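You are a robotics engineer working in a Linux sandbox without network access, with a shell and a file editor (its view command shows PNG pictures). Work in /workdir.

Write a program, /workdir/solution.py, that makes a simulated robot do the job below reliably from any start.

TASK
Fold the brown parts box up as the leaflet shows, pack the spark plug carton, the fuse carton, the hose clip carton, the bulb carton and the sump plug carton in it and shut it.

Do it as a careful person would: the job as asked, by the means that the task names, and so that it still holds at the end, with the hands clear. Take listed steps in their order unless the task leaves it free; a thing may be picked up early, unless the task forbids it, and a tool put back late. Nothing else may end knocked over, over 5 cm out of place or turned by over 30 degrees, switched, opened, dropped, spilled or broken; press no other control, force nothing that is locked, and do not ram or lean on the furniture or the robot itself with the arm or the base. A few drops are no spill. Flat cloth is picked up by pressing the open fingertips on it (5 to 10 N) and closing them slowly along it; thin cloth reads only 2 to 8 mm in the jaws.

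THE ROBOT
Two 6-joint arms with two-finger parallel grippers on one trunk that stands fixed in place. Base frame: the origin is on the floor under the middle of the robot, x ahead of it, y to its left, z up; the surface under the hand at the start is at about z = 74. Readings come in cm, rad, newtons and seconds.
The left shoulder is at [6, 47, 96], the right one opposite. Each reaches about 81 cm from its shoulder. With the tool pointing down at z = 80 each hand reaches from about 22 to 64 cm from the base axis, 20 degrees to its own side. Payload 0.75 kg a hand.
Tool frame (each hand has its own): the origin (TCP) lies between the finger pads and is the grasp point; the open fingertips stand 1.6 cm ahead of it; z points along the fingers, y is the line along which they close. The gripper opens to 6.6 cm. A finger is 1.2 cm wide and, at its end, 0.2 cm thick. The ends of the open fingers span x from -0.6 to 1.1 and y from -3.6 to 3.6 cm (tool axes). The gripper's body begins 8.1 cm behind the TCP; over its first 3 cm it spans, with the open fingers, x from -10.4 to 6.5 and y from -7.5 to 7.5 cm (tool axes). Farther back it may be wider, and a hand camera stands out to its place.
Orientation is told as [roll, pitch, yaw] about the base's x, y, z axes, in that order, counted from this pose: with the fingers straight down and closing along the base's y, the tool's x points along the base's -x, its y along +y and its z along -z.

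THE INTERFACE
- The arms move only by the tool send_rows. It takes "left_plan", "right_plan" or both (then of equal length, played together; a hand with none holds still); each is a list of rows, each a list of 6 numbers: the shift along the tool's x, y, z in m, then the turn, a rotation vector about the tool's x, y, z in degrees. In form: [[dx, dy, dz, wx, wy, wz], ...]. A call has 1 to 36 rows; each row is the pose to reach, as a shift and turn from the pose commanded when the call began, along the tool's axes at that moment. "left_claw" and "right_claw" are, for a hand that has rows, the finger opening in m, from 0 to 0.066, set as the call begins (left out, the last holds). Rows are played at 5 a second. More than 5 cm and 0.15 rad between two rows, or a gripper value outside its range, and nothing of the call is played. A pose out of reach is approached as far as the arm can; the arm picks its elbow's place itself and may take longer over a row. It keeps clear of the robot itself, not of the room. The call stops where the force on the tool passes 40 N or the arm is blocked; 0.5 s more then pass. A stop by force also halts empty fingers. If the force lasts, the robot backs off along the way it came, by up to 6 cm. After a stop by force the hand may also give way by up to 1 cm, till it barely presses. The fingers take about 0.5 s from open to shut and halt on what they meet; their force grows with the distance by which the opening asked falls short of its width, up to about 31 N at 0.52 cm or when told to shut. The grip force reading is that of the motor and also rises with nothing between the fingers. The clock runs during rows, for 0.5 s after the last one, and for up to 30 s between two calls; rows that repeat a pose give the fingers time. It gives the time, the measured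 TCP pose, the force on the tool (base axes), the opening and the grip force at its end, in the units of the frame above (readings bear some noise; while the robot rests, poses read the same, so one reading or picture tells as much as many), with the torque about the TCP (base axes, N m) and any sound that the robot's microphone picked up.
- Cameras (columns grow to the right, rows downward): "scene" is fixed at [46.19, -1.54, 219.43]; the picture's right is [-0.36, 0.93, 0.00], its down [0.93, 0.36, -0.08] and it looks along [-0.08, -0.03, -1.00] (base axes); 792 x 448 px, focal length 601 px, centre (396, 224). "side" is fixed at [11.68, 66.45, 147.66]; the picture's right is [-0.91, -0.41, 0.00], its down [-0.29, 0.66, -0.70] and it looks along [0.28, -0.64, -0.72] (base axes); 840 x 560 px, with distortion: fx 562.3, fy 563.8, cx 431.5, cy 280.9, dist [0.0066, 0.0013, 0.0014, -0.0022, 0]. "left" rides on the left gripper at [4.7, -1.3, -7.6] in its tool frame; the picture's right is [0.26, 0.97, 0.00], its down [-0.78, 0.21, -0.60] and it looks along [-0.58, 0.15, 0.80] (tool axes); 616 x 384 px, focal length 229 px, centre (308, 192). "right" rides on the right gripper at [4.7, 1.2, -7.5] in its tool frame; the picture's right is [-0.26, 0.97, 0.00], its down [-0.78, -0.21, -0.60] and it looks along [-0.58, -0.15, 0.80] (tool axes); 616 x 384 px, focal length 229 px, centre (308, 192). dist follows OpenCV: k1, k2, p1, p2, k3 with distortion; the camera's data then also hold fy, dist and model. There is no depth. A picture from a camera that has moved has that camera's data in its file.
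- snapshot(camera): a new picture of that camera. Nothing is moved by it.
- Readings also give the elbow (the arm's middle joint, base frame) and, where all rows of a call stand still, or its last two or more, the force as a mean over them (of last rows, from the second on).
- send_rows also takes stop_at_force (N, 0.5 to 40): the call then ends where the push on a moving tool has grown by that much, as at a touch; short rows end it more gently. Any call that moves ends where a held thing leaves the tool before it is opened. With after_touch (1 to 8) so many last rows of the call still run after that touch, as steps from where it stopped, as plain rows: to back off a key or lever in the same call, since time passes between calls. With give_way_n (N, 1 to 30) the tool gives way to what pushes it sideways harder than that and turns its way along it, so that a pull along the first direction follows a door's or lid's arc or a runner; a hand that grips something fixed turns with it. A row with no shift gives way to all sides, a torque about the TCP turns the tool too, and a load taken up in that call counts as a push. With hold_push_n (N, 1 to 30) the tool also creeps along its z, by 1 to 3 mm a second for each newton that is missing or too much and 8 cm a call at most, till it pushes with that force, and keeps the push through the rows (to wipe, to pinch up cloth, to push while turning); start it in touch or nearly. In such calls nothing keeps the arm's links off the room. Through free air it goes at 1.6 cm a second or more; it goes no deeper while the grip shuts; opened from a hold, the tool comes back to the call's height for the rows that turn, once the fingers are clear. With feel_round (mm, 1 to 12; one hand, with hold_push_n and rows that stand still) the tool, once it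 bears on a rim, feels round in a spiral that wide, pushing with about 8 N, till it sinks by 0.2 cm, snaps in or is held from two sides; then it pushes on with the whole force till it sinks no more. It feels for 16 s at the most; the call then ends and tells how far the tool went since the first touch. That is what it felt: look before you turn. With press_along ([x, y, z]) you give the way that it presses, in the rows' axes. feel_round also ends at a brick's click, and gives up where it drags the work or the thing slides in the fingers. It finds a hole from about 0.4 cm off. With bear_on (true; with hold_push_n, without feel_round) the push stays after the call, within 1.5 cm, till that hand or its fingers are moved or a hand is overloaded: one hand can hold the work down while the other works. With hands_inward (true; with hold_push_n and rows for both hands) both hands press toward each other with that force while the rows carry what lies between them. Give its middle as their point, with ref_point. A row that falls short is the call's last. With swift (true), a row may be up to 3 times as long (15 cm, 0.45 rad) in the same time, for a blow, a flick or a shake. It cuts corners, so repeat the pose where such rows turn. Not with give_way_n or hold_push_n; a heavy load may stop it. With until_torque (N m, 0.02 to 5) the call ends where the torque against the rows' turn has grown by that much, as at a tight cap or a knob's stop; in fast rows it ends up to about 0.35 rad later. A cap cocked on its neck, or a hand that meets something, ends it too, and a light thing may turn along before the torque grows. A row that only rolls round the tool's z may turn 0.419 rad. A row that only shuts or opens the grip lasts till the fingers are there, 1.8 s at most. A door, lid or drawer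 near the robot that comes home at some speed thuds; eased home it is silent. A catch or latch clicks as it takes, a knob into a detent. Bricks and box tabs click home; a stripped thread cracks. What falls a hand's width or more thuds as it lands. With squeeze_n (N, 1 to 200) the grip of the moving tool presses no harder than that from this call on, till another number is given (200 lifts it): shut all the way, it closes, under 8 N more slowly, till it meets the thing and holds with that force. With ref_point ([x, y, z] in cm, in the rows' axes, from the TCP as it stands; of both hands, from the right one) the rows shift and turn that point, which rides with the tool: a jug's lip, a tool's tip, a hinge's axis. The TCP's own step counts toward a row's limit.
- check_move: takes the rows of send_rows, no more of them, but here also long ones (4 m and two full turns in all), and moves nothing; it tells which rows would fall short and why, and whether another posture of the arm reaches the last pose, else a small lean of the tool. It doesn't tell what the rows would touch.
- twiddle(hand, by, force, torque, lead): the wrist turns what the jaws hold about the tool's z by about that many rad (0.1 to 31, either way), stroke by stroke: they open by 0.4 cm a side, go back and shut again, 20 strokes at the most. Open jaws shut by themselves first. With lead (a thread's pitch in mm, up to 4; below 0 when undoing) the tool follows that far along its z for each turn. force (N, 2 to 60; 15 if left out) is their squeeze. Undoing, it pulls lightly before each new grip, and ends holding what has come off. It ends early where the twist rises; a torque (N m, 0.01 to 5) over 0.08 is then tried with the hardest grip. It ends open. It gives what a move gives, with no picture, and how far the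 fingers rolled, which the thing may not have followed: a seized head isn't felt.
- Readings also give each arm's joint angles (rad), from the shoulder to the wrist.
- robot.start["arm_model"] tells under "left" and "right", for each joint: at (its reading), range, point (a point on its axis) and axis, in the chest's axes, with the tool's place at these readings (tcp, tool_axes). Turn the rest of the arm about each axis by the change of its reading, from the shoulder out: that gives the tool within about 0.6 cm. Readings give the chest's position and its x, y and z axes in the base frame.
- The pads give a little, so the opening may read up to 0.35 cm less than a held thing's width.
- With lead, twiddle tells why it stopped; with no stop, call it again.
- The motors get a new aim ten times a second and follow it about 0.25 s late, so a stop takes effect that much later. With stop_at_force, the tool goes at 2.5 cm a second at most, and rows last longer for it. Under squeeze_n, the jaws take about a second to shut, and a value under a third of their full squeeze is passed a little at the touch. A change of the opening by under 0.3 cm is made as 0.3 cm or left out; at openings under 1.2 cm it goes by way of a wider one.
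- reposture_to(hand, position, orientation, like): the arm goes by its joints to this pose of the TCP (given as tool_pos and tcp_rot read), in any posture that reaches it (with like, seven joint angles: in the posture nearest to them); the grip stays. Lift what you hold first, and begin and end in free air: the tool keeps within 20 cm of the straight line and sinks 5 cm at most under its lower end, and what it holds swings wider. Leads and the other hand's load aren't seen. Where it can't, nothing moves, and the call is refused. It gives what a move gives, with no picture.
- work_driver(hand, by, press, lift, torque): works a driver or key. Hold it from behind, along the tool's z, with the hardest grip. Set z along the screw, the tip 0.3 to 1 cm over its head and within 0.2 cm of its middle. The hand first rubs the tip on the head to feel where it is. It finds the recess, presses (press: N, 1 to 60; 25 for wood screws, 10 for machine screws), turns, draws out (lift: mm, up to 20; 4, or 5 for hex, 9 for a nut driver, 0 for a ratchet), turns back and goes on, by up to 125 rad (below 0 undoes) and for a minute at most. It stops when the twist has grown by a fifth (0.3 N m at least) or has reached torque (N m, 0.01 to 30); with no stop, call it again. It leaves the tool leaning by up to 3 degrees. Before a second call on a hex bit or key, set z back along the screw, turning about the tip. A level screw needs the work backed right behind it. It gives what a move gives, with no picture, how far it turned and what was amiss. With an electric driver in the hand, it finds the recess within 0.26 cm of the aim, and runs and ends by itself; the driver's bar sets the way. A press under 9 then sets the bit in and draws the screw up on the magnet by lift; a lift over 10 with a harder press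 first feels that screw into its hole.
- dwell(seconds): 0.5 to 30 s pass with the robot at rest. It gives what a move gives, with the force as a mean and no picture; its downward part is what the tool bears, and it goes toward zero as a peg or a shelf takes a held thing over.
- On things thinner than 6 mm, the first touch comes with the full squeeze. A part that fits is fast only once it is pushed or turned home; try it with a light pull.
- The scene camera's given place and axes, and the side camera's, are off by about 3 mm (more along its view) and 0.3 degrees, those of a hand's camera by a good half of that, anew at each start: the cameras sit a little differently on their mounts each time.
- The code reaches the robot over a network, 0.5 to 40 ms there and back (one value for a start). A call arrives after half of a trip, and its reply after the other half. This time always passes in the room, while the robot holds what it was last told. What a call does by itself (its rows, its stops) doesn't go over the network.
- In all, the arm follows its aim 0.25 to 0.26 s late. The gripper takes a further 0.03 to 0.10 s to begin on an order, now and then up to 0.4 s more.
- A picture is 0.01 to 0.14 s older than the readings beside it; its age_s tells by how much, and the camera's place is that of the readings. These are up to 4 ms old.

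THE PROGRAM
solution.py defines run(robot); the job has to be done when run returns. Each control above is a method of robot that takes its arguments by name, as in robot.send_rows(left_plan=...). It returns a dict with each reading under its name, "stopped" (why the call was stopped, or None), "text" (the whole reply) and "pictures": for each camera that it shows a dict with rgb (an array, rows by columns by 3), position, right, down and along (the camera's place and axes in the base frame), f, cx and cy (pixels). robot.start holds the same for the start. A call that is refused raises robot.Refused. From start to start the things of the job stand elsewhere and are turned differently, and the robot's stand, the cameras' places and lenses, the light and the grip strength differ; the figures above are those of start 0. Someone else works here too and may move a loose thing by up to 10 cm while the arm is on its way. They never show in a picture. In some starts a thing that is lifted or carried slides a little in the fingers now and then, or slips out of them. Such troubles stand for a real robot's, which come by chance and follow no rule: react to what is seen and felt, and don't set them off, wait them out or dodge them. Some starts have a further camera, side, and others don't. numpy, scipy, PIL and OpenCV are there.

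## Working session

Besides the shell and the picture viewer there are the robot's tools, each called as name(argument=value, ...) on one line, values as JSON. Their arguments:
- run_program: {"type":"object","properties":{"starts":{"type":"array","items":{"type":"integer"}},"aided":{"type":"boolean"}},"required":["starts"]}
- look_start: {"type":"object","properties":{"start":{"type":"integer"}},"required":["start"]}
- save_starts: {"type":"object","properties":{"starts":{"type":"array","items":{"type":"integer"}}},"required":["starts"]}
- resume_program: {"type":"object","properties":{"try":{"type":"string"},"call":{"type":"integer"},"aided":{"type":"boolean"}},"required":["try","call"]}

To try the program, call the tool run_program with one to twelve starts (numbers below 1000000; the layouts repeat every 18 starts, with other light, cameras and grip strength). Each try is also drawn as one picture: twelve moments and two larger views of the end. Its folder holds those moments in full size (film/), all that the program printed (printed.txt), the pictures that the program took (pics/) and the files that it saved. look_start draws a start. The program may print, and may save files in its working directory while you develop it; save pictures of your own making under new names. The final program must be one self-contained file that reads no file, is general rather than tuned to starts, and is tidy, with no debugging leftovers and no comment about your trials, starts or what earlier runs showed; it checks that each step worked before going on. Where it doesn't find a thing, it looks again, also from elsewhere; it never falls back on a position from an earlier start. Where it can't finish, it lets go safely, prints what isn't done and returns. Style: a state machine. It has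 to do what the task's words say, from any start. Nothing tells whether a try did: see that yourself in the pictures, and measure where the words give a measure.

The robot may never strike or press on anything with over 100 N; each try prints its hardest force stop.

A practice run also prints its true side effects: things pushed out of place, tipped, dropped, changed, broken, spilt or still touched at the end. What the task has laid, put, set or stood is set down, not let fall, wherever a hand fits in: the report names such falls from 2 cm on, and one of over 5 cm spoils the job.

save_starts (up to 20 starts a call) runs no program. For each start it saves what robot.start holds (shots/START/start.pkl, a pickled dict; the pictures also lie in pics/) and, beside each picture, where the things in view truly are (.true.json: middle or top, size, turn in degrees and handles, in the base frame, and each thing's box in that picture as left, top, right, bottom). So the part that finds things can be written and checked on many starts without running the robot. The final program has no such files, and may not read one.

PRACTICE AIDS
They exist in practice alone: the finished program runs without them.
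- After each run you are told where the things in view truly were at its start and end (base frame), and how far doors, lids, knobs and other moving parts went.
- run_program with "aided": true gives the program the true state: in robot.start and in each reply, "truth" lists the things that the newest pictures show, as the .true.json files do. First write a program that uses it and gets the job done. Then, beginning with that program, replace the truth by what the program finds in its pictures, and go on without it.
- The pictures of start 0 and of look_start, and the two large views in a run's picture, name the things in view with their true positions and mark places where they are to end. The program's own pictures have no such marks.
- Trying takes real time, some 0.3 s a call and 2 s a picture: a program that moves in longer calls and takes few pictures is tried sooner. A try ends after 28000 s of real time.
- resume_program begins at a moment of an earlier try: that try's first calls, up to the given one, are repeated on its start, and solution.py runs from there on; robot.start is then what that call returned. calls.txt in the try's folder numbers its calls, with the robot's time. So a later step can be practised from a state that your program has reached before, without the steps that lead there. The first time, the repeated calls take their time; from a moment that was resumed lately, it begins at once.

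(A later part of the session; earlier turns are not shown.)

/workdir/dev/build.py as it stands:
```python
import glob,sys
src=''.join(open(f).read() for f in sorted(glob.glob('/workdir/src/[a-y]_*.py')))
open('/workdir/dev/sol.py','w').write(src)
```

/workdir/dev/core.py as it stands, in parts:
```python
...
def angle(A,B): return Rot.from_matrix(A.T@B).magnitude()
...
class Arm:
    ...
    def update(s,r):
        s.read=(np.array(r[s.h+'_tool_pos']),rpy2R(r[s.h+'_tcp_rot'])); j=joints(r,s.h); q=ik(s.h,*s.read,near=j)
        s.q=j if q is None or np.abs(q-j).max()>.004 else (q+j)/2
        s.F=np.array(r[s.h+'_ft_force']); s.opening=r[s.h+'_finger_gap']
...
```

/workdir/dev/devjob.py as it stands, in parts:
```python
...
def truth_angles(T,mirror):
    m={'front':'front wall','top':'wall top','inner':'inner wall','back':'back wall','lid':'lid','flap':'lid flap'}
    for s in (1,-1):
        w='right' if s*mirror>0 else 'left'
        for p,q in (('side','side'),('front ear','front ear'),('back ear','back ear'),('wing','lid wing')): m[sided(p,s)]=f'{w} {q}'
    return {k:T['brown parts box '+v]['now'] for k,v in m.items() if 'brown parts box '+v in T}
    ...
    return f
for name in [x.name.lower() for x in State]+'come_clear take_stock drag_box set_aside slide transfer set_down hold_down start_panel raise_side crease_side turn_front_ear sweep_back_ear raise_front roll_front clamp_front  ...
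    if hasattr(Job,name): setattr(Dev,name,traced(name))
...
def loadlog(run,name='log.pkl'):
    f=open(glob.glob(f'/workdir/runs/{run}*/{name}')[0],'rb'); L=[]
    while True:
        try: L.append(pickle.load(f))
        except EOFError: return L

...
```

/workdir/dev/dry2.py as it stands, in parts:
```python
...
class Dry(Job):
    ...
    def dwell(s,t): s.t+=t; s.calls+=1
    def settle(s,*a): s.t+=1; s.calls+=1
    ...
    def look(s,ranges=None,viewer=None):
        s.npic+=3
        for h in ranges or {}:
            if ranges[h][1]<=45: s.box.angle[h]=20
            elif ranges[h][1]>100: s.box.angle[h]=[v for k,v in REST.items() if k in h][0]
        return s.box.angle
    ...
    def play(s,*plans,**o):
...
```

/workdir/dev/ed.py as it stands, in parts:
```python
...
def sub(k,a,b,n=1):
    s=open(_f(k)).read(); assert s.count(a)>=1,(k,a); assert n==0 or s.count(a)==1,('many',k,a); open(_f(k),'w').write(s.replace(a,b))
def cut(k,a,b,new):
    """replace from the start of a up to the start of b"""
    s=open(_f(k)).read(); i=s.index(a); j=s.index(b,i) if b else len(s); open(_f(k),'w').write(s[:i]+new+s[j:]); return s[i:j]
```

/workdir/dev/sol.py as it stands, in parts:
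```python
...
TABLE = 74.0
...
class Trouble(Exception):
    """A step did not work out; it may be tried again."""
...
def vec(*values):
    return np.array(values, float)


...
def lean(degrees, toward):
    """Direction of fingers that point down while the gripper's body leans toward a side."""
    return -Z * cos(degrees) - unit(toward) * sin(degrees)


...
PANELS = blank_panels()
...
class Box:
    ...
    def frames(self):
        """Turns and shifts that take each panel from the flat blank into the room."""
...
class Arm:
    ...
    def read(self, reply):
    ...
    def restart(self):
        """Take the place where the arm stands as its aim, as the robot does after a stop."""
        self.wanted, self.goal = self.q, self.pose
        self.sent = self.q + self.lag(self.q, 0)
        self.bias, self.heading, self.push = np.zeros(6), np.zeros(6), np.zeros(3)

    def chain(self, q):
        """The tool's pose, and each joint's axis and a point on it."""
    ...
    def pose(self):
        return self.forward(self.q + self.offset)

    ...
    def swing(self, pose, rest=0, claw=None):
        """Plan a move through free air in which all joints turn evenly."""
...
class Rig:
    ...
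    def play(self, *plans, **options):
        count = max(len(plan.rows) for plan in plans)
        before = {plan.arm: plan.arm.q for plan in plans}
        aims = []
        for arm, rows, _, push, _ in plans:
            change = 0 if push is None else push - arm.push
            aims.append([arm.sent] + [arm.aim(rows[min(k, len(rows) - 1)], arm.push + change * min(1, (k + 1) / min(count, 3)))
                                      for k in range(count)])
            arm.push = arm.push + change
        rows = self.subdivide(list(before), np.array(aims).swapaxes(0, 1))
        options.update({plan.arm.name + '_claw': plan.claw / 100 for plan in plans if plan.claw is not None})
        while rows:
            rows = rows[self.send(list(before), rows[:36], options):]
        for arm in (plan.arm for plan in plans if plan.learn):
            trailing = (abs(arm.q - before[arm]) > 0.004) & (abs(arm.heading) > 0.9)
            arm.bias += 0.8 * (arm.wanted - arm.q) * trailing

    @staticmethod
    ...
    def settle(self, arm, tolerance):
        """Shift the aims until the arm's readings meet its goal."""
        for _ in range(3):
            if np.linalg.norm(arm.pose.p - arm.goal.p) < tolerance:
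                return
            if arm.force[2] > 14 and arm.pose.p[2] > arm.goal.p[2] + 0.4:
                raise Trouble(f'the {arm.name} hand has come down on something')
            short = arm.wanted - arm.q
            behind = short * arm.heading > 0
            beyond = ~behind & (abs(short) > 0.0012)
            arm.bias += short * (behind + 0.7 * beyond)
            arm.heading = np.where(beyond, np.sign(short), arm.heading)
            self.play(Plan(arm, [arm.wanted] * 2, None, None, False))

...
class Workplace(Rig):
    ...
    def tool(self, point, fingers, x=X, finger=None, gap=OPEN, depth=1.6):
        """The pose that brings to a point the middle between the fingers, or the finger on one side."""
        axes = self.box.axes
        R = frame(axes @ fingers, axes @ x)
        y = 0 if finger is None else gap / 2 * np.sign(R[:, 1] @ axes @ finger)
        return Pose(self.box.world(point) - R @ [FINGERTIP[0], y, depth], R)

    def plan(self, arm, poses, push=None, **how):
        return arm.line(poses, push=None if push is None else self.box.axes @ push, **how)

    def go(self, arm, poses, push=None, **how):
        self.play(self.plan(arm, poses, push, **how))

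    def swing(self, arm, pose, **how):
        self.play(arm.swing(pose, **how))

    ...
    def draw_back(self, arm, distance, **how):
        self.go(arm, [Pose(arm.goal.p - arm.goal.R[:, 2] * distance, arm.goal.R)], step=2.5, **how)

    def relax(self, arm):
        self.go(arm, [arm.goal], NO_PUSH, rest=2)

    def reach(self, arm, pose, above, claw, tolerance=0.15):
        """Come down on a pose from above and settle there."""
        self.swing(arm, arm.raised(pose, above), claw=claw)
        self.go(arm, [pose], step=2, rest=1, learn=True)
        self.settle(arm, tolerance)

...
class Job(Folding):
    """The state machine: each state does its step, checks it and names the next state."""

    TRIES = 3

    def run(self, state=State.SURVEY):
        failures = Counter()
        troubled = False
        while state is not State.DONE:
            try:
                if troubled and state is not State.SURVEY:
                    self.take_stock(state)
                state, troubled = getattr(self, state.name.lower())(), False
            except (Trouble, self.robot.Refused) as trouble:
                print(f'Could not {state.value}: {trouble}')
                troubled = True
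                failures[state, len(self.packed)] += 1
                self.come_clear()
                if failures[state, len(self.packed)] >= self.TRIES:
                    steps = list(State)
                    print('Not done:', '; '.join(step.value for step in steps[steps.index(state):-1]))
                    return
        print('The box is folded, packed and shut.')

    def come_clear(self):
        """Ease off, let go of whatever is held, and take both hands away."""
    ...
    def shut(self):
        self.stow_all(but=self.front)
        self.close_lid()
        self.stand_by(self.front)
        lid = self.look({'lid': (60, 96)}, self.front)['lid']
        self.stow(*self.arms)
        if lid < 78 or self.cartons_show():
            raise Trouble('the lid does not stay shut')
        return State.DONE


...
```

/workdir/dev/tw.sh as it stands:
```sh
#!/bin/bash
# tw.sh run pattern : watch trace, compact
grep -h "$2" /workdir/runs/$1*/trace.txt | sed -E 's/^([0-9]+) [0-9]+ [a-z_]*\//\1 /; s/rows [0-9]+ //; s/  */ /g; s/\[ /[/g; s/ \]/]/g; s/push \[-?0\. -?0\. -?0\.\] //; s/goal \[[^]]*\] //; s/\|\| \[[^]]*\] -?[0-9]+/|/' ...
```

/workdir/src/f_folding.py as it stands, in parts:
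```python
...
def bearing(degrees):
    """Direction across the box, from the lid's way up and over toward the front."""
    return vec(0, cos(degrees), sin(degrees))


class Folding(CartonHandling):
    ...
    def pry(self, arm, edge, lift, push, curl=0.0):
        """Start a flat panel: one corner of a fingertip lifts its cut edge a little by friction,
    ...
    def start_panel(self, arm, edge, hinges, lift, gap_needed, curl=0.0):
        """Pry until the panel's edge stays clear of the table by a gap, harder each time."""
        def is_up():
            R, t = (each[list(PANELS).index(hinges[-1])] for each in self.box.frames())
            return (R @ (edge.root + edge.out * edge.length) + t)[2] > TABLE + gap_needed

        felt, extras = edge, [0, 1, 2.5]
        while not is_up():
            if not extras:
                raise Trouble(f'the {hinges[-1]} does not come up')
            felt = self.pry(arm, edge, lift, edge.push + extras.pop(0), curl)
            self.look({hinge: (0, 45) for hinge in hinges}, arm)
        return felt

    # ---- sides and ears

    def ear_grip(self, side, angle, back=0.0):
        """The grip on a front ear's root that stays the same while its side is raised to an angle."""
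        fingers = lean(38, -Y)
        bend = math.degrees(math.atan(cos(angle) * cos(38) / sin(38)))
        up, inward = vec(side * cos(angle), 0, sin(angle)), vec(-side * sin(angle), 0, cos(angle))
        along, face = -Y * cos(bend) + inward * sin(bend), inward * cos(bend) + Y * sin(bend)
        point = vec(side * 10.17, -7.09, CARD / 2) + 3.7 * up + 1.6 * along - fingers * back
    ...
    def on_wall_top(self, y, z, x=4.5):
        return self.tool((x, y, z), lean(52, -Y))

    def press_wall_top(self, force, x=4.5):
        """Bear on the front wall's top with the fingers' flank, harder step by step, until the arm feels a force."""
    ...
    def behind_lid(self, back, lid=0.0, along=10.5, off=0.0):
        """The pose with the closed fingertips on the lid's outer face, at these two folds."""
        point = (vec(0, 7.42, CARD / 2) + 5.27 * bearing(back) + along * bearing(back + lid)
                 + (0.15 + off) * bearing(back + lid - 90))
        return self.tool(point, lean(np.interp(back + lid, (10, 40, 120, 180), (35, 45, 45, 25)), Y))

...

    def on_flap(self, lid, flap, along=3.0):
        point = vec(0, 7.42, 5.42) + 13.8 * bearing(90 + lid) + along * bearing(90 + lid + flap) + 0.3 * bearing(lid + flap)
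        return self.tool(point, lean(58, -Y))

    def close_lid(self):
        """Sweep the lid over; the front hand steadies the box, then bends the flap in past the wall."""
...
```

View /workdir/runs/076_start20/film.png

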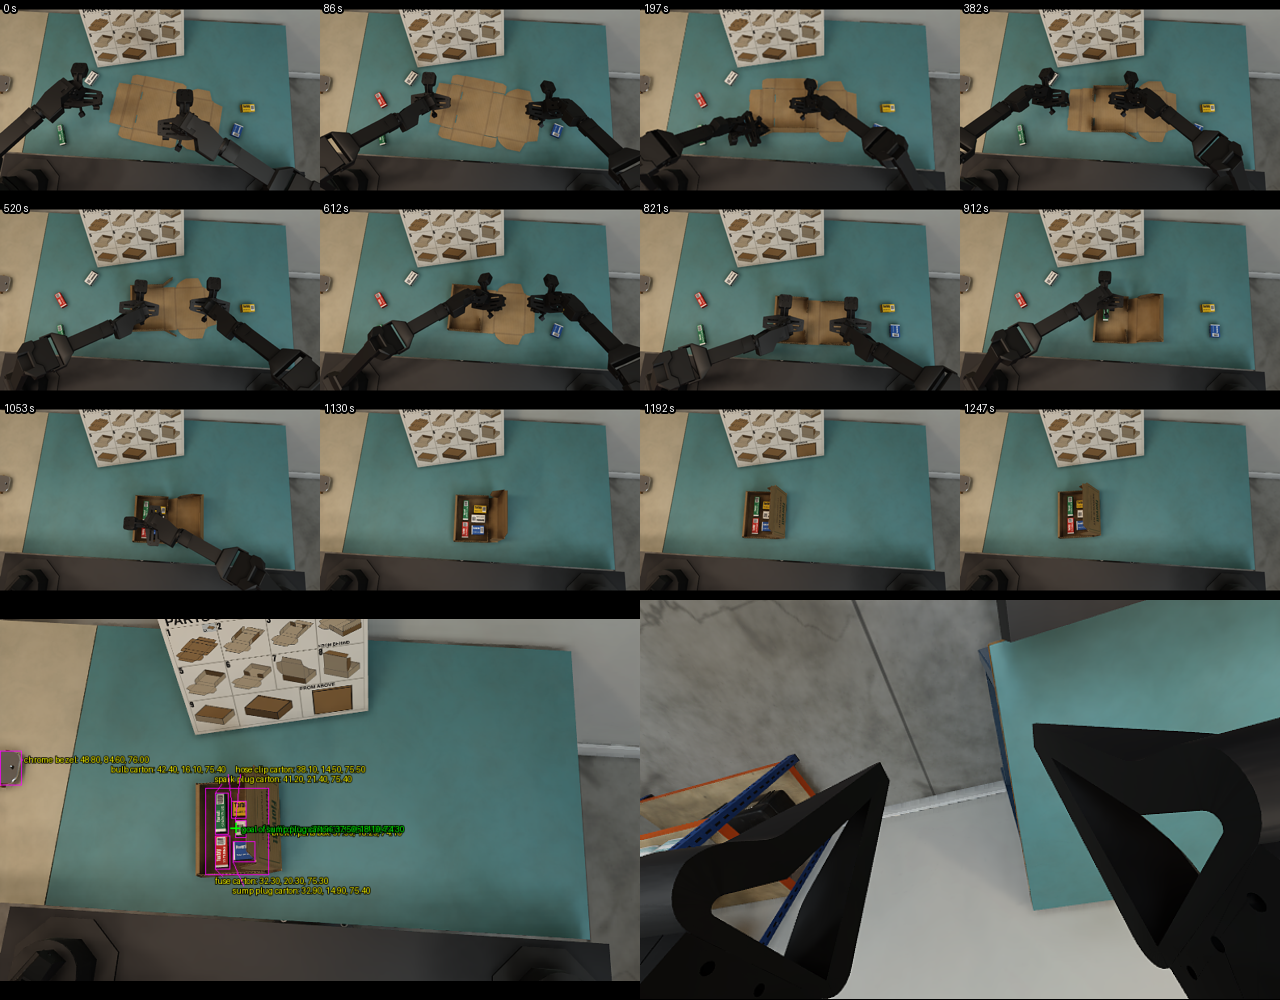

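```bash
cd /workdir/dev; grep -n "shut\|close_lid\|wing" ../runs/076_start27/out.txt | cut -c1-220; python - <<'E'
from devjob import *
for run in ['076_start27','076_start19','076_start24','076_start25','076_start29','076_start30','076_start31','076_start32','076_start34','076_start36','076_start20']:
    L=loadlog(run)
    S=loadlog(run,'states.pkl')
    n=[k for k,t,d in S if t=='close_lid'][0]
    l=[x for x in L if x['n']<=n][-1]
    t=truth_angles(l['T'],l['box'].mirror)
    print(run,n,{k:t[k] for k in ('back','lid','flap','near wing','far wing','near side','far side','near back ear','far back ear')}, 'est back %.0f'%l['box'].angle['back'])
E
```

```text
76:      look@390 box [40.2   4.13] 183.1 err [-0.2  -0.17] -0.9 near wing=14(15.0)
77:  crease_lid_panel['near wing', 150] @390 t=636
78:      look@401 box [40.14  4.17] 183.0 err [-0.26 -0.13] -1.0 near wing=100(93.2)
81:      look@421 box [40.16  4.17] 183.0 err [-0.24 -0.13] -1.0 far wing=16(16.8)
82:  crease_lid_panel['far wing', 150] @421 t=684
83:      look@432 box [40.16  4.16] 182.9 err [-0.24 -0.14] -0.1 near front ear=82(89.6) far wing=95(95.4)
129:shut @643 t=999
130:  close_lid @645 t=1008
132:Could not shut the lid: the lid does not stay shut
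142:shut @687 t=1081
143:  close_lid @687 t=1081
145:The box is folded, packed and shut.
076_start27 645 {'back': 43.3, 'lid': 0.3, 'flap': 76.8, 'near wing': 93.0, 'far wing': 95.2, 'near side': 90.2, 'far side': 90.3, 'near back ear': 99.3, 'far back ear': 92.9} est back 43
076_start19 681 {'back': 42.6, 'lid': 0.0, 'flap': 75.7, 'near wing': 91.6, 'far wing': 95.2, 'near side': 90.1, 'far side': 90.5, 'near back ear': 100.4, 'far back ear': 92.9} est back 42
076_start24 643 {'back': 43.0, 'lid': 0.2, 'flap': 78.5, 'near wing': 93.7, 'far wing': 97.0, 'near side': 90.3, 'far side': 90.0, 'near back ear': 98.8, 'far back ear': 90.6} est back 43
076_start25 634 {'back': 43.3, 'lid': 0.3, 'flap': 74.2, 'near wing': 92.1, 'far wing': 98.2, 'near side': 90.1, 'far side': 90.3, 'near back ear': 99.9, 'far back ear': 91.4} est back 43
076_start29 698 {'back': 42.9, 'lid': 0.3, 'flap': 76.1, 'near wing': 91.2, 'far wing': 98.1, 'near side': 90.5, 'far side': 90.6, 'near back ear': 98.9, 'far back ear': 91.7} est back 43
076_start30 674 {'back': 42.7, 'lid': 0.1, 'flap': 75.3, 'near wing': 92.3, 'far wing': 98.1, 'near side': 90.5, 'far side': 90.7, 'near back ear': 99.9, 'far back ear': 92.6} est back 42
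076_start31 674 {'back': 43.2, 'lid': 0.2, 'flap': 74.4, 'near wing': 93.0, 'far wing': 96.9, 'near side': 90.2, 'far side': 90.2, 'near back ear': 96.5, 'far back ear': 93.7} est back 44
076_start32 682 {'back': 42.6, 'lid': 0.1, 'flap': 73.4, 'near wing': 93.5, 'far wing': 95.6, 'near side': 90.2, 'far side': 90.3, 'near back ear': 98.2, 'far back ear': 92.2} est back 42
076_start34 660 {'back': 42.4, 'lid': 0.0, 'flap': 73.0, 'near wing': 93.1, 'far wing': 95.6, 'near side': 90.2, 'far side': 90.4, 'near back ear': 100.5, 'far back ear': 92.1} est back 42
076_start36 736 {'back': 42.5, 'lid': 0.0, 'flap': 74.3, 'near wing': 92.7, 'far wing': 94.5, 'near side': 90.4, 'far side': 90.5, 'near back ear': 99.4, 'far back ear': 91.6} est back 42
076_start20 651 {'back': 42.9, 'lid': 0.1, 'flap': 73.0, 'near wing': 91.4, 'far wing': 95.4, 'near side': 90.0, 'far side': 90.8, 'near back ear': 98.8, 'far back ear': 92.1} est back 43
```

```bash
cd /workdir/dev; for r in 076_start24 076_start25 076_start29 076_start30 076_start31 076_start32 076_start34 076_start36; do echo == $r; ./tw.sh $r close_lid 200 | tail -15 | head -13 | sed 's/close_lid //; s/gap 0.0//; s/push.*//' ; done | pr -2 -t -w 130 | head -70
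```

```text
== 076_start24							 == 076_start31
650 r off [0.28 0.01 0.01] F [1.3 2.5 0.4]			 681 r off [-0.01 -0.18 -0.01] F [2.06 3.57 0.1]
651 r off [-0.16 0.53 -0.24] F [1.9 3.6 1.8]			 682 r off [-0.46 0.65 -0.22] F [1.54 2.48 1.5]
652 l off [-0.21 0.19 0.16] F [-0.4 0.4 1.8]			 683 l off [0.24 0.27 0.03] F [1.68 -1.13 1.9]
653 l off [-0.05 -0.02 0.02] F [-1.6 0.9 -1.4]			 684 l off [0.12 -0.17 -0.13] F [-1.98 1.23 -1.5]
654 l off [0.06 -0.16 -0.14] F [0.4 -0.8 -1.2]			 685 l off [0.02 -0.79 -1.24] F [0.6 -6.61 -5.6]
655 l off [0.02 -0.03 0.25] F [1.8 -2.8 1.3]			 686 l off [-0.04 -0.62 -0.74] F [1.32 -4.92 -1.2]
656 l off [0.08 -0.08 -0.04] F [-0.1 -0.9 1.3]			 687 l off [-0.11 -0.45 -0.64] F [-1.23 -1.58 -2.5]
656 r off [-0.2 0.46 -0.31] F [0.6 3.2 2.1]			 687 r off [-0.66 -0.09 0.86] F [2.34 2.76 7.1]
657 r off [-0.16 0.43 -0.42] F [2.01 3.7 1.4]			 688 r off [-0.45 0.42 -0.04] F [2.35 3.16 1.1]
658 l off [0.09 -0.27 -0.11] F [0. 0.5 -0.2]			 689 l off [0.17 -0.47 -0.8] F [-0.12 -1.5 -0.1]
659 l off [0.09 0.03 -0.09] F [-1.4 0.6 -1.6]			 690 l off [0.13 -0.1 -0.32] F [-1.59 0.93 -2.2]
660 r off [-0.14 0.38 -0.31] F [1.3 2.8 1.4]			 691 r off [-0.41 0.29 -0.12] F [1.55 3.28 2.1]
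661 r off [-0.02 0.34 -0.52] F [-1. 1.3 4.3]			 692 r off [-0.3 0.27 -0.58] F [-0.28 1.3 3.6]
== 076_start25							 == 076_start32
640 l off [0.29 -0.08 -0.12] F [2.18 2.33 -0.2]			 690 r off [0.26 -0.17 -0.03] F [2.14 2.77 0.8]
641 l off [-0.16 0.68 -0.67] F [1.71 3.24 1.]			 691 r off [-0.22 0.48 -0.47] F [1.36 3.88 1.3]
642 r off [0.07 0.05 0.04] F [3.9 -2.93 4.4]			 692 l off [-0.33 0.03 0.16] F [1.89 -0.63 0.6]
643 r off [0.03 -0.06 -0.18] F [-1.48 0.55 -1.9]		 693 l off [-0.26 0.1 0.12] F [-1.19 0.92 -1.2]
644 r off [0.09 -0.07 -0.13] F [-0.4 0.11 -0.5]			 694 l off [-0.02 -0. 0.07] F [0.29 -0.5 -1.2]
645 r off [0.19 0.02 -0.04] F [2.23 -1.98 1.7]			 695 l off [-0.07 0.02 0.3] F [1.64 -4.22 1.5]
646 l off [0.02 0.61 -0.76] F [2.45 4.52 1.7]			 696 l off [-0.23 0.01 0.14] F [-0.21 -0.7 1.7]
646 r off [0.13 0.04 -0.22] F [0.17 -1.01 1.]			 696 r off [-0.19 0.48 -0.51] F [1.86 4.37 1.8]
647 l off [-0.04 0.57 -0.62] F [1.54 4.25 1.6]			 697 r off [-0.16 0.41 -0.52] F [2.05 3.47 2.4]
648 r off [0.14 -0.06 -0.28] F [-0.19 0.41 -0.3]		 698 l off [-0.25 -0.05 0.05] F [0.81 0.59 0.6]
649 r off [-0.04 -0.01 -0.22] F [-2.05 1.47 -0.9]		 699 l off [-0.31 0.02 0.21] F [-1.39 0.62 -2.2]
650 l off [0.02 0.4 -0.47] F [2.82 3.51 3.4]			 700 r off [-0.11 0.4 -0.57] F [1.84 2.97 1.8]
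651 l off [0.01 0.32 -0.43] F [1.43 3.85 7.8]			 701 r off [0.04 0.28 -0.59] F [-1.46 2.42 4.9]
== 076_start29							 == 076_start34
706 r off [0.05 -0.01 -0.08] F [2.08 2.23 -0.5]			 668 r off [0.36 -0.13 0.01] F [1.42 3.49 -0.5]
707 r off [-0.4 0.53 -0.48] F [2.14 3.93 0.3]			 669 r off [-0.16 0.46 -0.36] F [1.22 3.19 1.6]
708 l off [-0.24 0.17 0.27] F [-0.09 0.2 1.2]			 670 l off [-0.15 -0.15 0.06] F [1.3 -0.21 0.8]
709 l off [-0.17 0.04 -0.06] F [-1.28 0.65 -2.1]		 671 l off [-0.03 -0.33 -0.13] F [-1.29 1.51 -2.3]
710 l off [-0.1 -0.24 0.03] F [0.19 -0.41 -1.4]			 672 l off [0.11 -0.26 -0.12] F [0.2 -0.4 -2.]
711 l off [-0.07 0.01 0.28] F [2.32 -2.28 2.3]			 673 l off [0.18 -0.15 0.22] F [2.79 -3.11 1.7]
712 l off [-0.04 0.06 0.12] F [0.07 -0.9 1.4]			 674 l off [0.05 -0.21 0.01] F [-0.91 -1.8 1.9]
712 r off [-0.4 0.54 -0.5] F [0.13 3.5 1.]			 674 r off [-0.17 0.39 -0.32] F [2.32 4.09 1.2]
713 r off [-0.37 0.54 -0.47] F [1.31 2.96 1.6]			 675 r off [-0.17 0.43 -0.37] F [1.21 3.09 1.8]
714 l off [-0.25 -0.14 0.02] F [-2.16 1.28 0.2]			 676 l off [0.15 -0.21 -0.03] F [1. -0.8 1.1]
715 l off [-0.18 0.1 0.01] F [-1.46 1.25 -1.4]			 677 l off [0.15 -0.14 0.01] F [-1.4 0.01 -2.9]
716 r off [-0.37 0.46 -0.48] F [2.14 3.83 1.6]			 678 r off [-0.24 0.42 -0.21] F [1.02 3.4 2.2]
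717 r off [-0.38 0.43 -0.45] F [0.55 1.28 3.9]			 679 r off [-0.08 0.33 -0.51] F [-0.49 2.6 4.7]
== 076_start30							 == 076_start36
681 r off [0.34 -0.14 -0.19] F [1.11 2.2 0.3]			 743 r off [0.31 -0.27 -0.27] F [2.61 1.58 0.3]
682 r off [-0.04 0.46 -0.62] F [0.91 3.1 0.9]			 744 r off [-0.1 0.46 -0.83] F [2.14 4.38 1.3]
683 l off [-0.06 0.14 0.13] F [0.3 -0.4 1.5]			 745 l off [0.28 0.29 0.14] F [3.48 -2.93 4.9]
684 l off [-0.03 0.02 0.06] F [-1.6 0.81 -1.8]			 746 l off [0.21 -0.03 -0.18] F [-0.99 1.51 -1.6]
685 l off [-0.04 -0.18 -0.11] F [0.9 -1. -1.2]			 747 l off [-0.04 -1.1 -1.5] F [1.13 -8.71 -6.5]
686 l off [-0.08 -0.03 0.09] F [1.79 -3.01 2.1]			 748 l off [-0.34 -0.97 -0.95] F [0.74 -7.71 -4.1]
687 l off [-0.01 0.02 0.05] F [0.39 -1.4 1.5]			 749 l off [0.01 -0.39 -0.72] F [-1.51 -0.79 -0.5]
687 r off [-0.06 0.55 -0.71] F [1.31 3.2 1.7]			 749 r off [-0.45 -0.19 0.73] F [0.41 0.7 7.9]
688 r off [0.05 0.44 -0.61] F [1.31 3.5 1.9]			 750 r off [-0.15 0.35 -0.3] F [2.14 4.98 4.7]
689 l off [0.05 -0. -0.] F [0.6 0.3 -0.1]			 751 l off [-0.04 -0.66 -0.8] F [1.18 -2.81 0.5]
690 l off [-0.09 0.03 0.09] F [-0.7 1.2 -1.9]			 752 l off [-0.06 0.01 -0.21] F [-0.89 0.61 -1.8]
691 r off [-0.04 0.42 -0.51] F [1.92 4.19 1.6]			 753 r off [-0.14 0.34 -0.42] F [1.02 2.79 3.1]
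692 r off [0.04 0.27 -0.49] F [0.72 4.1 6.3]			 754 r off [-0.08 0.19 -0.39] F [0.23 3.7 7.4]
```

```bash
cd /workdir/dev; python - <<'E'
import re,glob,numpy as np
np.set_printoptions(precision=2,suppress=True)
rows=[]
for f in sorted(glob.glob('/workdir/runs/076_*/trace.txt')):
    L=[]
    for l in open(f):
        m=re.match(r'(\d+) \d+ (\S+) (\w) rows (\d+) goal \[([^]]*)\] off \[([^]]*)\] F \[([^]]*)\] push \[([^]]*)\]',l)
        if m: L.append((int(m[1]),m[2],m[3],int(m[4]),*[np.array(m[k].split(),float) for k in (5,6,7,8)]))
    for a,b,c in zip(L,L[1:],L[2:]):
        if b[3]==2 and a[3]!=2 and a[2]==b[2] and np.allclose(a[4],b[4],atol=.02) and not b[7].any() and not a[7].any() and 'clamp' not in b[1]:
            rows.append((b[1].split('/')[-1],a[5],b[5],c[3]==2 and np.allclose(c[4],b[4],atol=.02)))
import collections
D=collections.defaultdict(list)
for t,a,b,again in rows: D[t].append((np.linalg.norm(a),np.linalg.norm(b),a@b/(a@a),again))
for t,v in D.items(): v=np.array(v); print(t,len(v),v.mean(0), 'max after',v[:,1].max().round(2))
E
```

```text
transfer 69 [ 0.28  0.25 -0.64  0.75] max after 0.87
set_down 79 [ 0.33  0.29 -0.62  0.89] max after 0.65
hold_down 30 [ 0.45  0.45 -0.79  0.73] max after 0.85
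start_panel 58 [ 0.27  0.23 -0.47  0.81] max after 0.61
roll_front 9 [0.43 0.35 0.72 0.  ] max after 0.53
sweep_back_ear 7 [ 0.47  0.33 -0.25  0.29] max after 0.7
turn_front_ear 5 [ 0.25  0.31 -0.84  0.8 ] max after 0.38
lift_lid 4 [ 0.38  0.25 -0.53  0.5 ] max after 0.33
close_lid 7 [ 0.53  0.29 -0.35  0.  ] max after 0.47
back_ears 1 [ 0.49  0.31 -0.37  0.  ] max after 0.31
slide 1 [ 0.51  0.83 -1.26  1.  ] max after 0.83
```

```bash
cd /workdir/dev; cp -r ../src /workdir/dev/src_076; cat ed.py; python - <<'E'
from ed import *
sub('c',"""        self.bias, self.heading, self.push = np.zeros(6), np.zeros(6), np.zeros(3)
""","""        self.bias, self.heading, self.push = np.zeros(6), np.zeros(6), np.zeros(3)
        self.learned = np.zeros(6)  # the part of the bias that has not been played yet
""")
sub('c',"""        for arm in (plan.arm for plan in plans if plan.learn):
            trailing = (abs(arm.q - before[arm]) > 0.004) & (abs(arm.heading) > 0.9)
            arm.bias += 0.8 * (arm.wanted - arm.q) * trailing
""","""        for arm, *_, learn in plans:
            trailing = (abs(arm.q - before[arm]) > 0.004) & (abs(arm.heading) > 0.9)
            arm.learned = 0.8 * (arm.wanted - arm.q) * trailing * learn
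            arm.bias += arm.learned
""")
sub('c',"arm.bias += short * (behind + 0.7 * beyond)\n","arm.bias += short * (behind + 0.7 * beyond) - arm.learned\n")
cut('f',"        def is_up():","    # ---- sides and ears",'''        def gap():
            R, t = (each[list(PANELS).index(hinges[-1])] for each in self.box.frames())
            return (R @ (edge.root + edge.out * edge.length) + t)[2] - TABLE

        if gap() > gap_needed + 1.2:  # a smaller gap cannot be told from afar
            return edge
        for extra in (0, 1, 2.5):
            felt = self.pry(arm, edge, lift, edge.push + extra, curl)
            self.look({hinge: (0, 45) for hinge in hinges}, arm)
            if gap() > gap_needed:
                return felt
        raise Trouble(f'the {hinges[-1]} does not come up')

''')
s=open('/workdir/src/f_folding.py').read()
i=s.index('    def on_flap(')
s=s[:i]+'''    def on_flap(self, lid, flap, along=3.1):
        """The pose with the closed fingertips on the flap's outer face, at these two folds."""
        point = (vec(0, 7.42, 5.42) + 13.8 * bearing(90 + lid)
                 + along * bearing(90 + lid + flap) + 0.3 * bearing(lid + flap))
        return self.tool(point, lean(58, -Y))

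    def sweep_lid(self):
        """Bring the lid halfway over, while the front hand steadies the box."""
        front, rear, behind = self.front, self.rear, self.behind_lid
        self.swing(front, self.on_wall_top(-11, 11, 0), claw=0)
        self.go(front, [self.on_wall_top(-6, 7, 0)], step=2, rest=1, learn=True)
        self.settle(front, 0.4)
        self.press_wall_top(16, 0)
        self.reach(rear, behind(17, 0, 17), 8, 0, 0.4)
        self.go(rear, [behind(back) for back in (25, 40, 55, 70, 80, 88)], -Y, step=1.5)
        self.go(rear, [behind(90, lid) for lid in (10, 20, 30, 40, 50)], -2 * Z)
        self.box.angle.update(back=90, lid=50)
        self.relax(front)
        self.draw_back(front, 6)

    def tuck_flap(self):
        """Bend the flap in past the front wall as the lid comes down; farther if it lands on the wall."""
        front, rear, behind, on_flap = self.front, self.rear, self.behind_lid, self.on_flap
        for bend in (110, 116, 122):
            self.swing(front, on_flap(50, 20, 7.5))
            self.go(front, [on_flap(50, 30)], step=2, rest=1, learn=True)
            self.settle(front, 0.3)
            self.go(front, [on_flap(50, 60), on_flap(50, 84), on_flap(50, bend - 1)], Y, step=0.6)
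            self.play(self.plan(rear, [behind(90, lid) for lid in (58, 66, 74)], -2.5 * Z, step=0.5, rest=1),
                      self.plan(front, [on_flap(58, bend), on_flap(66, bend), on_flap(74, bend, 2.5)], step=0.5))
            self.go(rear, [behind(90, 80)], step=0.4, rest=1)
            inside = rear.pose.p[2] < rear.goal.p[2] + 0.6
            self.relax(front)
            self.draw_back(front, 3.5 if inside else 6)
            if inside:
                return
            self.go(rear, [behind(90, lid) for lid in (70, 60, 50)], -Z, step=0.7, rest=1)
        raise Trouble('the flap does not go in')

    def press_lid(self):
        """Press the lid home and hold it until its crease has set."""
        arm = self.rear
        self.go(arm, [self.behind_lid(90, 90)], step=0.4, rest=1)
        self.go(arm, [arm.goal], vec(0, -1, -7), rest=3)
        self.dwell(self.SET_TIME)
        self.relax(arm)
        self.go(arm, [self.behind_lid(90, 90, off=12)], rest=2)
        self.box.angle.update(back=90, lid=90, flap=90)

'''
open('/workdir/src/f_folding.py','w').write(s)
sub('g',"        self.close_lid()\n","        self.sweep_lid()\n        self.tuck_flap()\n        self.press_lid()\n")
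sub('g',"    TRIES = 3\n","    TRIES = 4\n")
sub('g',"""                failures[state, len(self.packed)] += 1
                self.come_clear()
                if failures[state, len(self.packed)] >= self.TRIES:
""","""                attempt = state, len(self.packed), self.carrying is None
                failures[attempt] += 1
                self.come_clear()
                if failures[attempt] >= self.TRIES:
""")
E
sed -i 's/raise_back close_lid pack_carton/raise_back sweep_lid tuck_flap press_lid pack_carton/' devjob.py; python build.py; cat dry2.py
```

```text
import glob
def _f(k): return glob.glob(f'/workdir/src/{k}_*.py')[0]
def sub(k,a,b,n=1):
    s=open(_f(k)).read(); assert s.count(a)>=1,(k,a); assert n==0 or s.count(a)==1,('many',k,a); open(_f(k),'w').write(s.replace(a,b))
def cut(k,a,b,new):
    """replace from the start of a up to the start of b"""
    s=open(_f(k)).read(); i=s.index(a); j=s.index(b,i) if b else len(s); open(_f(k),'w').write(s[:i]+new+s[j:]); return s[i:j]
"""dry run: ideal arms, truth instead of vision"""
import traceback,sys,json,pickle,time
from sol import *
from scipy.spatial.distance import cdist
np.set_printoptions(precision=1,suppress=True,linewidth=200)
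class Fake:
    class Refused(Exception): pass
    def __init__(s,n): s.start=pickle.load(open(f'/workdir/shots/{n}/start.pkl','rb'))
def truth(n):
    import glob
    T={}
    for f in glob.glob(f'/workdir/shots/{n}/pics/*.true.json'): T.update({t['name']:t for t in json.load(open(f))['things']})
    return T
REST={'side':92,'front ear':88,'back ear':95,'wing':95,'flap':76}
class Dry(Job):
    TRIES=1
    def __init__(s,n,verbose=0):
        super().__init__(Fake(n)); s.T=truth(n); s.verbose=verbose; s.t=0; s.calls=0; s.npic=0; s.clear(); s.moves=[]; s.stack=[]
    def clear(s): s.where={}; s.w=dict(apart=99,low=99,plat=99,leaf=0,q1=0,cart=99)
    def reposture(s,arm,p): arm.q=arm.inverse(Pose(p,TOOL_DOWN)); arm.restart()
    def dwell(s,t): s.t+=t; s.calls+=1
    def settle(s,*a): s.t+=1; s.calls+=1
    def find_blank(s):
        s.bench,s.leaflet=bench_maps(Picture(s.robot.start['pictures']['scene'])); b=s.T['brown parts box']
        s.box=Box(vec(*b['centre'][:2],74),math.radians(b['yaw']))
        for c in s.cartons:
            t=s.T.get(c.name+' carton'); c.pose=Pose(vec(*t['centre']),rot(Z*math.radians(t['yaw'])))
    def calibrate_on_blank(s):
        for arm in s.arms:
            for offset, away, across, roll in CALIBRATION_VIEWS:
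                point = s.box.centre + vec(*offset) * [1, arm.side, 1]
                out = unit((point - arm.shoulder) * [1, 1, 0])
                axes = frame(-Z + out * away + np.cross(Z, out) * across * arm.side, rot(Z * math.radians(roll * arm.side)) @ -out)
                s.swing(arm, arm.raised(Pose(point, axes), 0), claw=OPEN, rest=2)
            s.stow(arm)
    def find_cartons(s): pass
    def spot(s,*a): s.npic+=1; return 0.
    def hand_picture(s,a): return None
    def cartons_show(s): return False
    def look(s,ranges=None,viewer=None):
        s.npic+=3
        for h in ranges or {}:
            if ranges[h][1]<=45: s.box.angle[h]=20
            elif ranges[h][1]>100: s.box.angle[h]=[v for k,v in REST.items() if k in h][0]
        return s.box.angle
    def pinch(s,arm,what): s.go(arm,[arm.goal],claw=0,rest=4)
    def transfer(s,c,plan):
        s.moves.append(f'{c.name}:{plan.arm.name[0]}:{plan.cost:.1f}'); s.cw=c.size[1]; c.fit=lambda *a:(None,0); s.cur=c
        r=super().transfer(c,plan); s.cw=0; s.cur=None; return r
    def slide(s,c): s.moves.append(f'SLIDE {c.name}'); s.cur=c; super().slide(c); s.cur=None
    cw=0; cur=None
    def clamp_front(s): s.cw=1; super().clamp_front(); s.cw=0
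    def play(s,*plans,**o):
        n=max(len(p.rows) for p in plans); w=s.w; s.t+=n*.2+.5; s.calls+=1
        for p in plans:
            if p.claw is not None: p.arm.gap=max(p.claw,s.cw)
            if p.push is not None: p.arm.push=p.push
        if s.box is None or s.cartons[0].pose is None: return
        others=cKDTree(np.vstack([c.points() for c in s.cartons if c is not s.cur and c not in s.packed]+[np.zeros((1,3))]))
        for k in range(n):
            for p in plans:
                A=p.arm; q=p.rows[min(k,len(p.rows)-1)]
                if abs(q-A.wanted).max()>.5: print('JUMP',s.stack,A.name,A.wanted,q)
                A.q=A.wanted=q; w['q1']=max(w['q1'],q[1])
            P={A:A.pose.p+gripper_points(A.gap)@A.pose.R.T for A in s.arms}
            old=dict(w)
            if np.linalg.norm(s.arms[0].pose.p-s.arms[1].pose.p)<35: w['apart']=min(w['apart'],cdist(*P.values()).min())
            for p in plans:
                A=p.arm; x=P[A]; b=x[gripper_points(A.gap)[:,2]<-7]; w['low']=min(w['low'],b[:,2].min()-74)
                w['plat']=min(w['plat'],np.hypot((x[:,0]-18).clip(0),(x[:,2]-83.3).clip(0)).min()); w['leaf']=max(w['leaf'],(x[:,0]-.8*(x[:,2]-74))[abs(x[:,1])<46].max(initial=0))
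                w['cart']=min(w['cart'],others.query(x,distance_upper_bound=9)[0].min())
            for key in w:
                if w[key]!=old[key]: s.where[key]=' '.join(f'{f.name}:{f.lineno}' for f in traceback.extract_stack()[:-1] if 'sol.py' in f.filename and f.name not in('run','go','swing'))[-75:]+f' row {k}/{n}'
def traced(name):
    def f(s,*a,**k):
        s.clear(); s.stack=[name]; t=s.t
        try: return getattr(Job,name)(s,*a,**k)
        finally:
            w=s.w; bad=[f'\n        {k} {s.where[k]}' for k,b in dict(apart=w['apart']<1.3,low=w['low']<1.5,plat=w['plat']<1.3,leaf=w['leaf']>59.5 and name!='pack',cart=w['cart']<1).items() if b]
            if s.verbose or bad: print('  ',name,f't {s.t-t:.0f}',' '.join(f'{k} {v:.1f}' if k!='q1' else f'q1 {v:.2f}' for k,v in w.items()),*bad)
    return f
for x in list(State)[:-1]: setattr(Dry,x.name.lower(),traced(x.name.lower()))
if __name__=='__main__':
    for n in map(int,sys.argv[2:]):
        t0=time.time(); g=Dry(n,int(sys.argv[1])); print('start',n); g.run(); print('  t %.0f calls %d pics %d cpu %.0f'%(g.t,g.calls,g.npic,time.time()-t0),g.moves)
```

```bash
cd /workdir/dev; (python dry2.py 0 0 1 2 3 4 5 6 7 8 > /tmp/d1.txt 2>&1 &) ; python dry2.py 0 9 10 11 12 13 14 15 16 17 > /tmp/d2.txt 2>&1; sleep 20; cat /tmp/d1.txt /tmp/d2.txt | grep -v "^  t " | cut -c1-170 | head -90; python dry2.py 1 3 | tail -8 | cut -c1-200
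```

```text
start 0
The box is folded, packed and shut.
start 1
   sides t 271 apart 3.6 low 3.4 plat 1.9 leaf 60.2 q1 0.96 cart 1.5 
        leaf sides:1844 bring_box_to:1309 clear_room:1303 set_aside:1260 transfer:1194 row 3/5
The box is folded, packed and shut.
start 2
The box is folded, packed and shut.
start 3
The box is folded, packed and shut.
start 4
   sides t 212 apart 3.6 low 3.4 plat 1.9 leaf 61.7 q1 0.98 cart 3.5 
        leaf sides:1844 bring_box_to:1309 clear_room:1303 set_aside:1260 transfer:1194 row 3/5
Could not pack the cartons: the right hand cannot press at [24.0, -46.0, 76.0]
Not done: pack the cartons; shut the lid
start 5
The box is folded, packed and shut.
start 6
The box is folded, packed and shut.
start 7
The box is folded, packed and shut.
start 8
The box is folded, packed and shut.
start 9
The box is folded, packed and shut.
start 10
The box is folded, packed and shut.
start 11
   sides t 267 apart 3.6 low 3.4 plat 1.9 leaf 60.8 q1 0.96 cart 3.1 
        leaf sides:1844 bring_box_to:1309 clear_room:1303 set_aside:1260 transfer:1194 row 3/5
The box is folded, packed and shut.
start 12
   sides t 243 apart 3.6 low 3.4 plat 1.9 leaf 61.5 q1 1.04 cart 3.0 
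        leaf sides:1844 bring_box_to:1309 clear_room:1303 set_aside:1260 transfer:1194 row 3/5
The box is folded, packed and shut.
start 13
The box is folded, packed and shut.
start 14
The box is folded, packed and shut.
start 15
The box is folded, packed and shut.
start 16
The box is folded, packed and shut.
start 17
   pack t 165 apart 23.9 low 5.2 plat 1.4 leaf 54.3 q1 1.08 cart 0.9 
        cart pack:1918 pack_carton:1340 transfer:1194 row 3/5
The box is folded, packed and shut.
   front_wall t 115 apart 2.2 low 1.5 plat 6.0 leaf 48.7 q1 1.09 cart 4.1
   back_ears t 62 apart 9.0 low 4.9 plat 2.7 leaf 55.0 q1 0.98 cart 99.0
   lid_panels t 143 apart 1.9 low 2.7 plat 1.5 leaf 55.8 q1 1.13 cart 5.8
   back_wall t 105 apart 2.9 low 3.3 plat 4.7 leaf 40.7 q1 0.93 cart 5.0
   pack t 149 apart 24.0 low 9.3 plat 5.0 leaf 52.6 q1 1.08 cart 1.4
   shut t 77 apart 2.9 low 4.9 plat 10.0 leaf 38.8 q1 0.81 cart 99.0
The box is folded, packed and shut.
  t 1023 calls 540 pics 117 cpu 22 ['spark plug:l:0.3', 'fuse:l:0.2', 'hose clip:l:0.2', 'bulb:r:0.2', 'spark plug:l:1.5', 'fuse:l:2.2', 'hose clip:l:0.2', 'bulb:r:1.8', 'sump plug:r:1.4']
```

```bash
cd /workdir/dev; grep -A8 "start 4" /tmp/d1.txt | cut -c1-400; ls -d ../runs/*_start4 ../runs/*_start22 | tail -4; for d in $(ls -d ../runs/0[67]*_start4 ../runs/0[67]*_start22 2>/dev/null); do echo == $d; grep -h "set_aside\|slide\|Could\|packed and\|transfer\|spot@" $d/out.txt | cut -c1-120 | head -60; done | tail -70
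```

```text
start 4
   sides t 212 apart 3.6 low 3.4 plat 1.9 leaf 61.7 q1 0.98 cart 3.5 
        leaf sides:1844 bring_box_to:1309 clear_room:1303 set_aside:1260 transfer:1194 row 3/5
Could not pack the cartons: the right hand cannot press at [24.0, -46.0, 76.0]
Not done: pack the cartons; shut the lid
  t 824 calls 433 pics 100 cpu 22 ['spark plug:l:0.2', 'hose clip:l:0.7', 'spark plug:l:1.7', 'fuse:l:2.2', 'hose clip:l:0.2', 'SLIDE bulb']
start 5
The box is folded, packed and shut.
  t 987 calls 521 pics 115 cpu 22 ['spark plug:l:0.1', 'fuse:l:0.2', 'sump plug:r:0.3', 'spark plug:l:1.5', 'fuse:l:2.3', 'hose clip:l:0.8', 'bulb:r:2.0', 'sump plug:r:1.5']
../runs/070_start22
../runs/071_start22
../runs/072_start22
../runs/074_start22
      slide['bulb'] @800 t=1140
      spot@805 moved 0.4 bulb [ 25.38 -44.84  75.1 ] [6.  3.4 2.2] err [0.98 0.46 0.  ] -0 tilt 0
      spot@815 moved 0.4 bulb [ 31.25 -39.87  75.1 ] [6.  3.4 2.2] err [0.85 0.53 0.  ] -0 tilt 0
    transfer['bulb'] @815 t=1166
      spot@818 moved 0.1 bulb [ 31.16 -39.82  75.1 ] [6.  3.4 2.2] err [0.76 0.58 0.  ] -0 tilt 0
      spot@837 moved 0.1 bulb [36.08 -0.09 75.4 ] [6.  3.4 2.2] err [0.38 0.71 0.  ] 0 tilt 0
    transfer['sump plug'] @839 t=1196
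      spot@843 moved 0.1 sump plug [ 43.4  -39.59  75.1 ] [5.5 4.  2.2] err [0.8  0.71 0.  ] 1 tilt 0
      spot@863 moved 0.3 sump plug [31.15 -0.34 75.4 ] [5.5 4.  2.2] err [0.25 0.56 0.  ] 1 tilt 0
The box is folded, packed and shut.
== ../runs/070_start22
== ../runs/071_start22
== ../runs/072_start22
  set_aside['spark plug'] @34 t=71
    transfer['spark plug'] @34 t=71
      spot@37 moved 0.5 spark plug [38.29 28.46 75.15] [9.  2.3 2.3] err [0.09 0.56 0.05] 1 tilt 0
      spot@58 moved 0.2 spark plug [45.82 33.94 75.15] [9.  2.3 2.3] err [-0.08  0.44  0.05] 1 tilt 0
  set_aside['hose clip'] @58 t=106
    transfer['hose clip'] @58 t=106
      spot@61 moved 0.3 hose clip [61.99 23.82 75.2 ] [6.5 3.4 2.4] err [0.39 0.62 0.  ] -0 tilt 0
      spot@80 moved 0.2 hose clip [57.84 32.1  75.2 ] [6.5 3.4 2.4] err [0.14 0.6  0.  ] -3 tilt 0
    transfer['spark plug'] @479 t=780
      spot@484 moved 0.1 spark plug [45.83 33.86 75.15] [9.  2.3 2.3] err [-0.07  0.36  0.05] 1 tilt 0
      spot@504 moved 0.5 spark plug [39.93  5.69 75.45] [9.  2.3 2.3] err [0.53 0.59 0.05] 0 tilt 0
    transfer['fuse'] @506 t=814
      spot@509 moved 0.6 fuse [26.64 44.   75.  ] [7.  2.8 2. ] err [-0.26  0.2   0.  ] 0 tilt 0
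      spot@528 moved 0.1 fuse [31.44  5.26 75.3 ] [7.  2.8 2. ] err [0.54 0.56 0.  ] -1 tilt 0
    transfer['hose clip'] @530 t=844
      spot@533 moved 0.1 hose clip [57.88 32.   75.2 ] [6.5 3.4 2.4] err [0.18 0.5  0.  ] 0 tilt 0
      spot@554 moved 0.6 hose clip [40.75  0.68 75.5 ] [6.5 3.4 2.4] err [0.55 0.18 0.  ] -2 tilt 0
    set_aside['bulb'] @556 t=874
      slide['bulb'] @556 t=874
      spot@561 moved 0.3 bulb [ 25.3  -44.89  75.1 ] [6.  3.4 2.2] err [0.9  0.41 0.  ] -1 tilt 0
      spot@570 moved 0.3 bulb [ 31.23 -39.87  75.1 ] [6.  3.4 2.2] err [0.93 0.43 0.  ] 1 tilt 0
    transfer['bulb'] @570 t=900
      spot@573 moved 0.2 bulb [ 31.09 -39.74  75.1 ] [6.  3.4 2.2] err [0.79 0.56 0.  ] -1 tilt 0
      spot@591 moved 0.2 bulb [36.36  0.38 75.4 ] [6.  3.4 2.2] err [0.36 0.68 0.  ] 0 tilt 0
    transfer['sump plug'] @593 t=929
      spot@597 moved 0.2 sump plug [ 43.37 -39.55  75.1 ] [5.5 4.  2.2] err [0.77 0.75 0.  ] 0 tilt 0
      spot@617 moved 0.2 sump plug [31.18  0.11 75.4 ] [5.5 4.  2.2] err [0.38 0.51 0.  ] 0 tilt 0
The box is folded, packed and shut.
== ../runs/074_start22
  set_aside['spark plug'] @34 t=71
    transfer['spark plug'] @34 t=71
      spot@37 moved 0.5 spark plug [38.15 28.45 75.15] [9.  2.3 2.3] err [-0.05  0.55  0.05] 1 tilt 0
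      spot@55 moved 0.4 spark plug [45.73 33.74 75.15] [9.  2.3 2.3] err [-0.17  0.34  0.05] 1 tilt 0
  set_aside['hose clip'] @55 t=104
    transfer['hose clip'] @55 t=104
      spot@58 moved 0.5 hose clip [61.91 23.7  75.2 ] [6.5 3.4 2.4] err [0.31 0.5  0.  ] -0 tilt 0
      spot@78 moved 0.2 hose clip [57.91 32.17 75.2 ] [6.5 3.4 2.4] err [0.21 0.57 0.  ] 0 tilt 0
    transfer['spark plug'] @517 t=841
      spot@522 moved 0.0 spark plug [45.71 33.74 75.15] [9.  2.3 2.3] err [-0.19  0.34  0.05] -1 tilt 0
      spot@541 moved 0.3 spark plug [39.6   5.09 75.45] [9.  2.3 2.3] err [0.4  0.59 0.05] 1 tilt 0
    transfer['fuse'] @543 t=875
      spot@546 moved 0.6 fuse [26.6  43.93 75.  ] [7.  2.8 2. ] err [-0.3   0.13  0.  ] 1 tilt 0
      spot@563 moved 0.6 fuse [30.82  4.99 75.3 ] [7.  2.8 2. ] err [0.52 0.69 0.  ] -0 tilt 0
    transfer['hose clip'] @565 t=902
      spot@568 moved 0.1 hose clip [57.89 32.06 75.2 ] [6.5 3.4 2.4] err [0.19 0.46 0.  ] 0 tilt 0
      spot@587 moved 0.5 hose clip [40.48  0.2  75.5 ] [6.5 3.4 2.4] err [0.48 0.2  0.  ] -1 tilt 0
    set_aside['bulb'] @589 t=931
      slide['bulb'] @589 t=931
      spot@594 moved 0.3 bulb [ 25.24 -44.93  75.1 ] [6.  3.4 2.2] err [0.84 0.37 0.  ] 0 tilt 0
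      spot@605 moved 7.1 bulb [ 35.06 -45.53  75.1 ] [6.  3.4 2.2] err [0.86 0.37 0.  ] -3 tilt 0
    transfer['bulb'] @605 t=958
      spot@608 moved 0.1 bulb [ 35.   -45.41  75.1 ] [6.  3.4 2.2] err [0.8  0.49 0.  ] -0 tilt 0
      spot@629 moved 0.1 bulb [36.11 -0.31 75.4 ] [6.  3.4 2.2] err [0.31 0.59 0.  ] 1 tilt 0
    transfer['sump plug'] @631 t=991
      spot@635 moved 0.1 sump plug [ 43.33 -39.58  75.1 ] [5.5 4.  2.2] err [0.73 0.72 0.  ] 1 tilt 0
      spot@654 moved 0.2 sump plug [30.87 -0.22 75.4 ] [5.5 4.  2.2] err [0.37 0.58 0.  ] 0 tilt 0
The box is folded, packed and shut.
```

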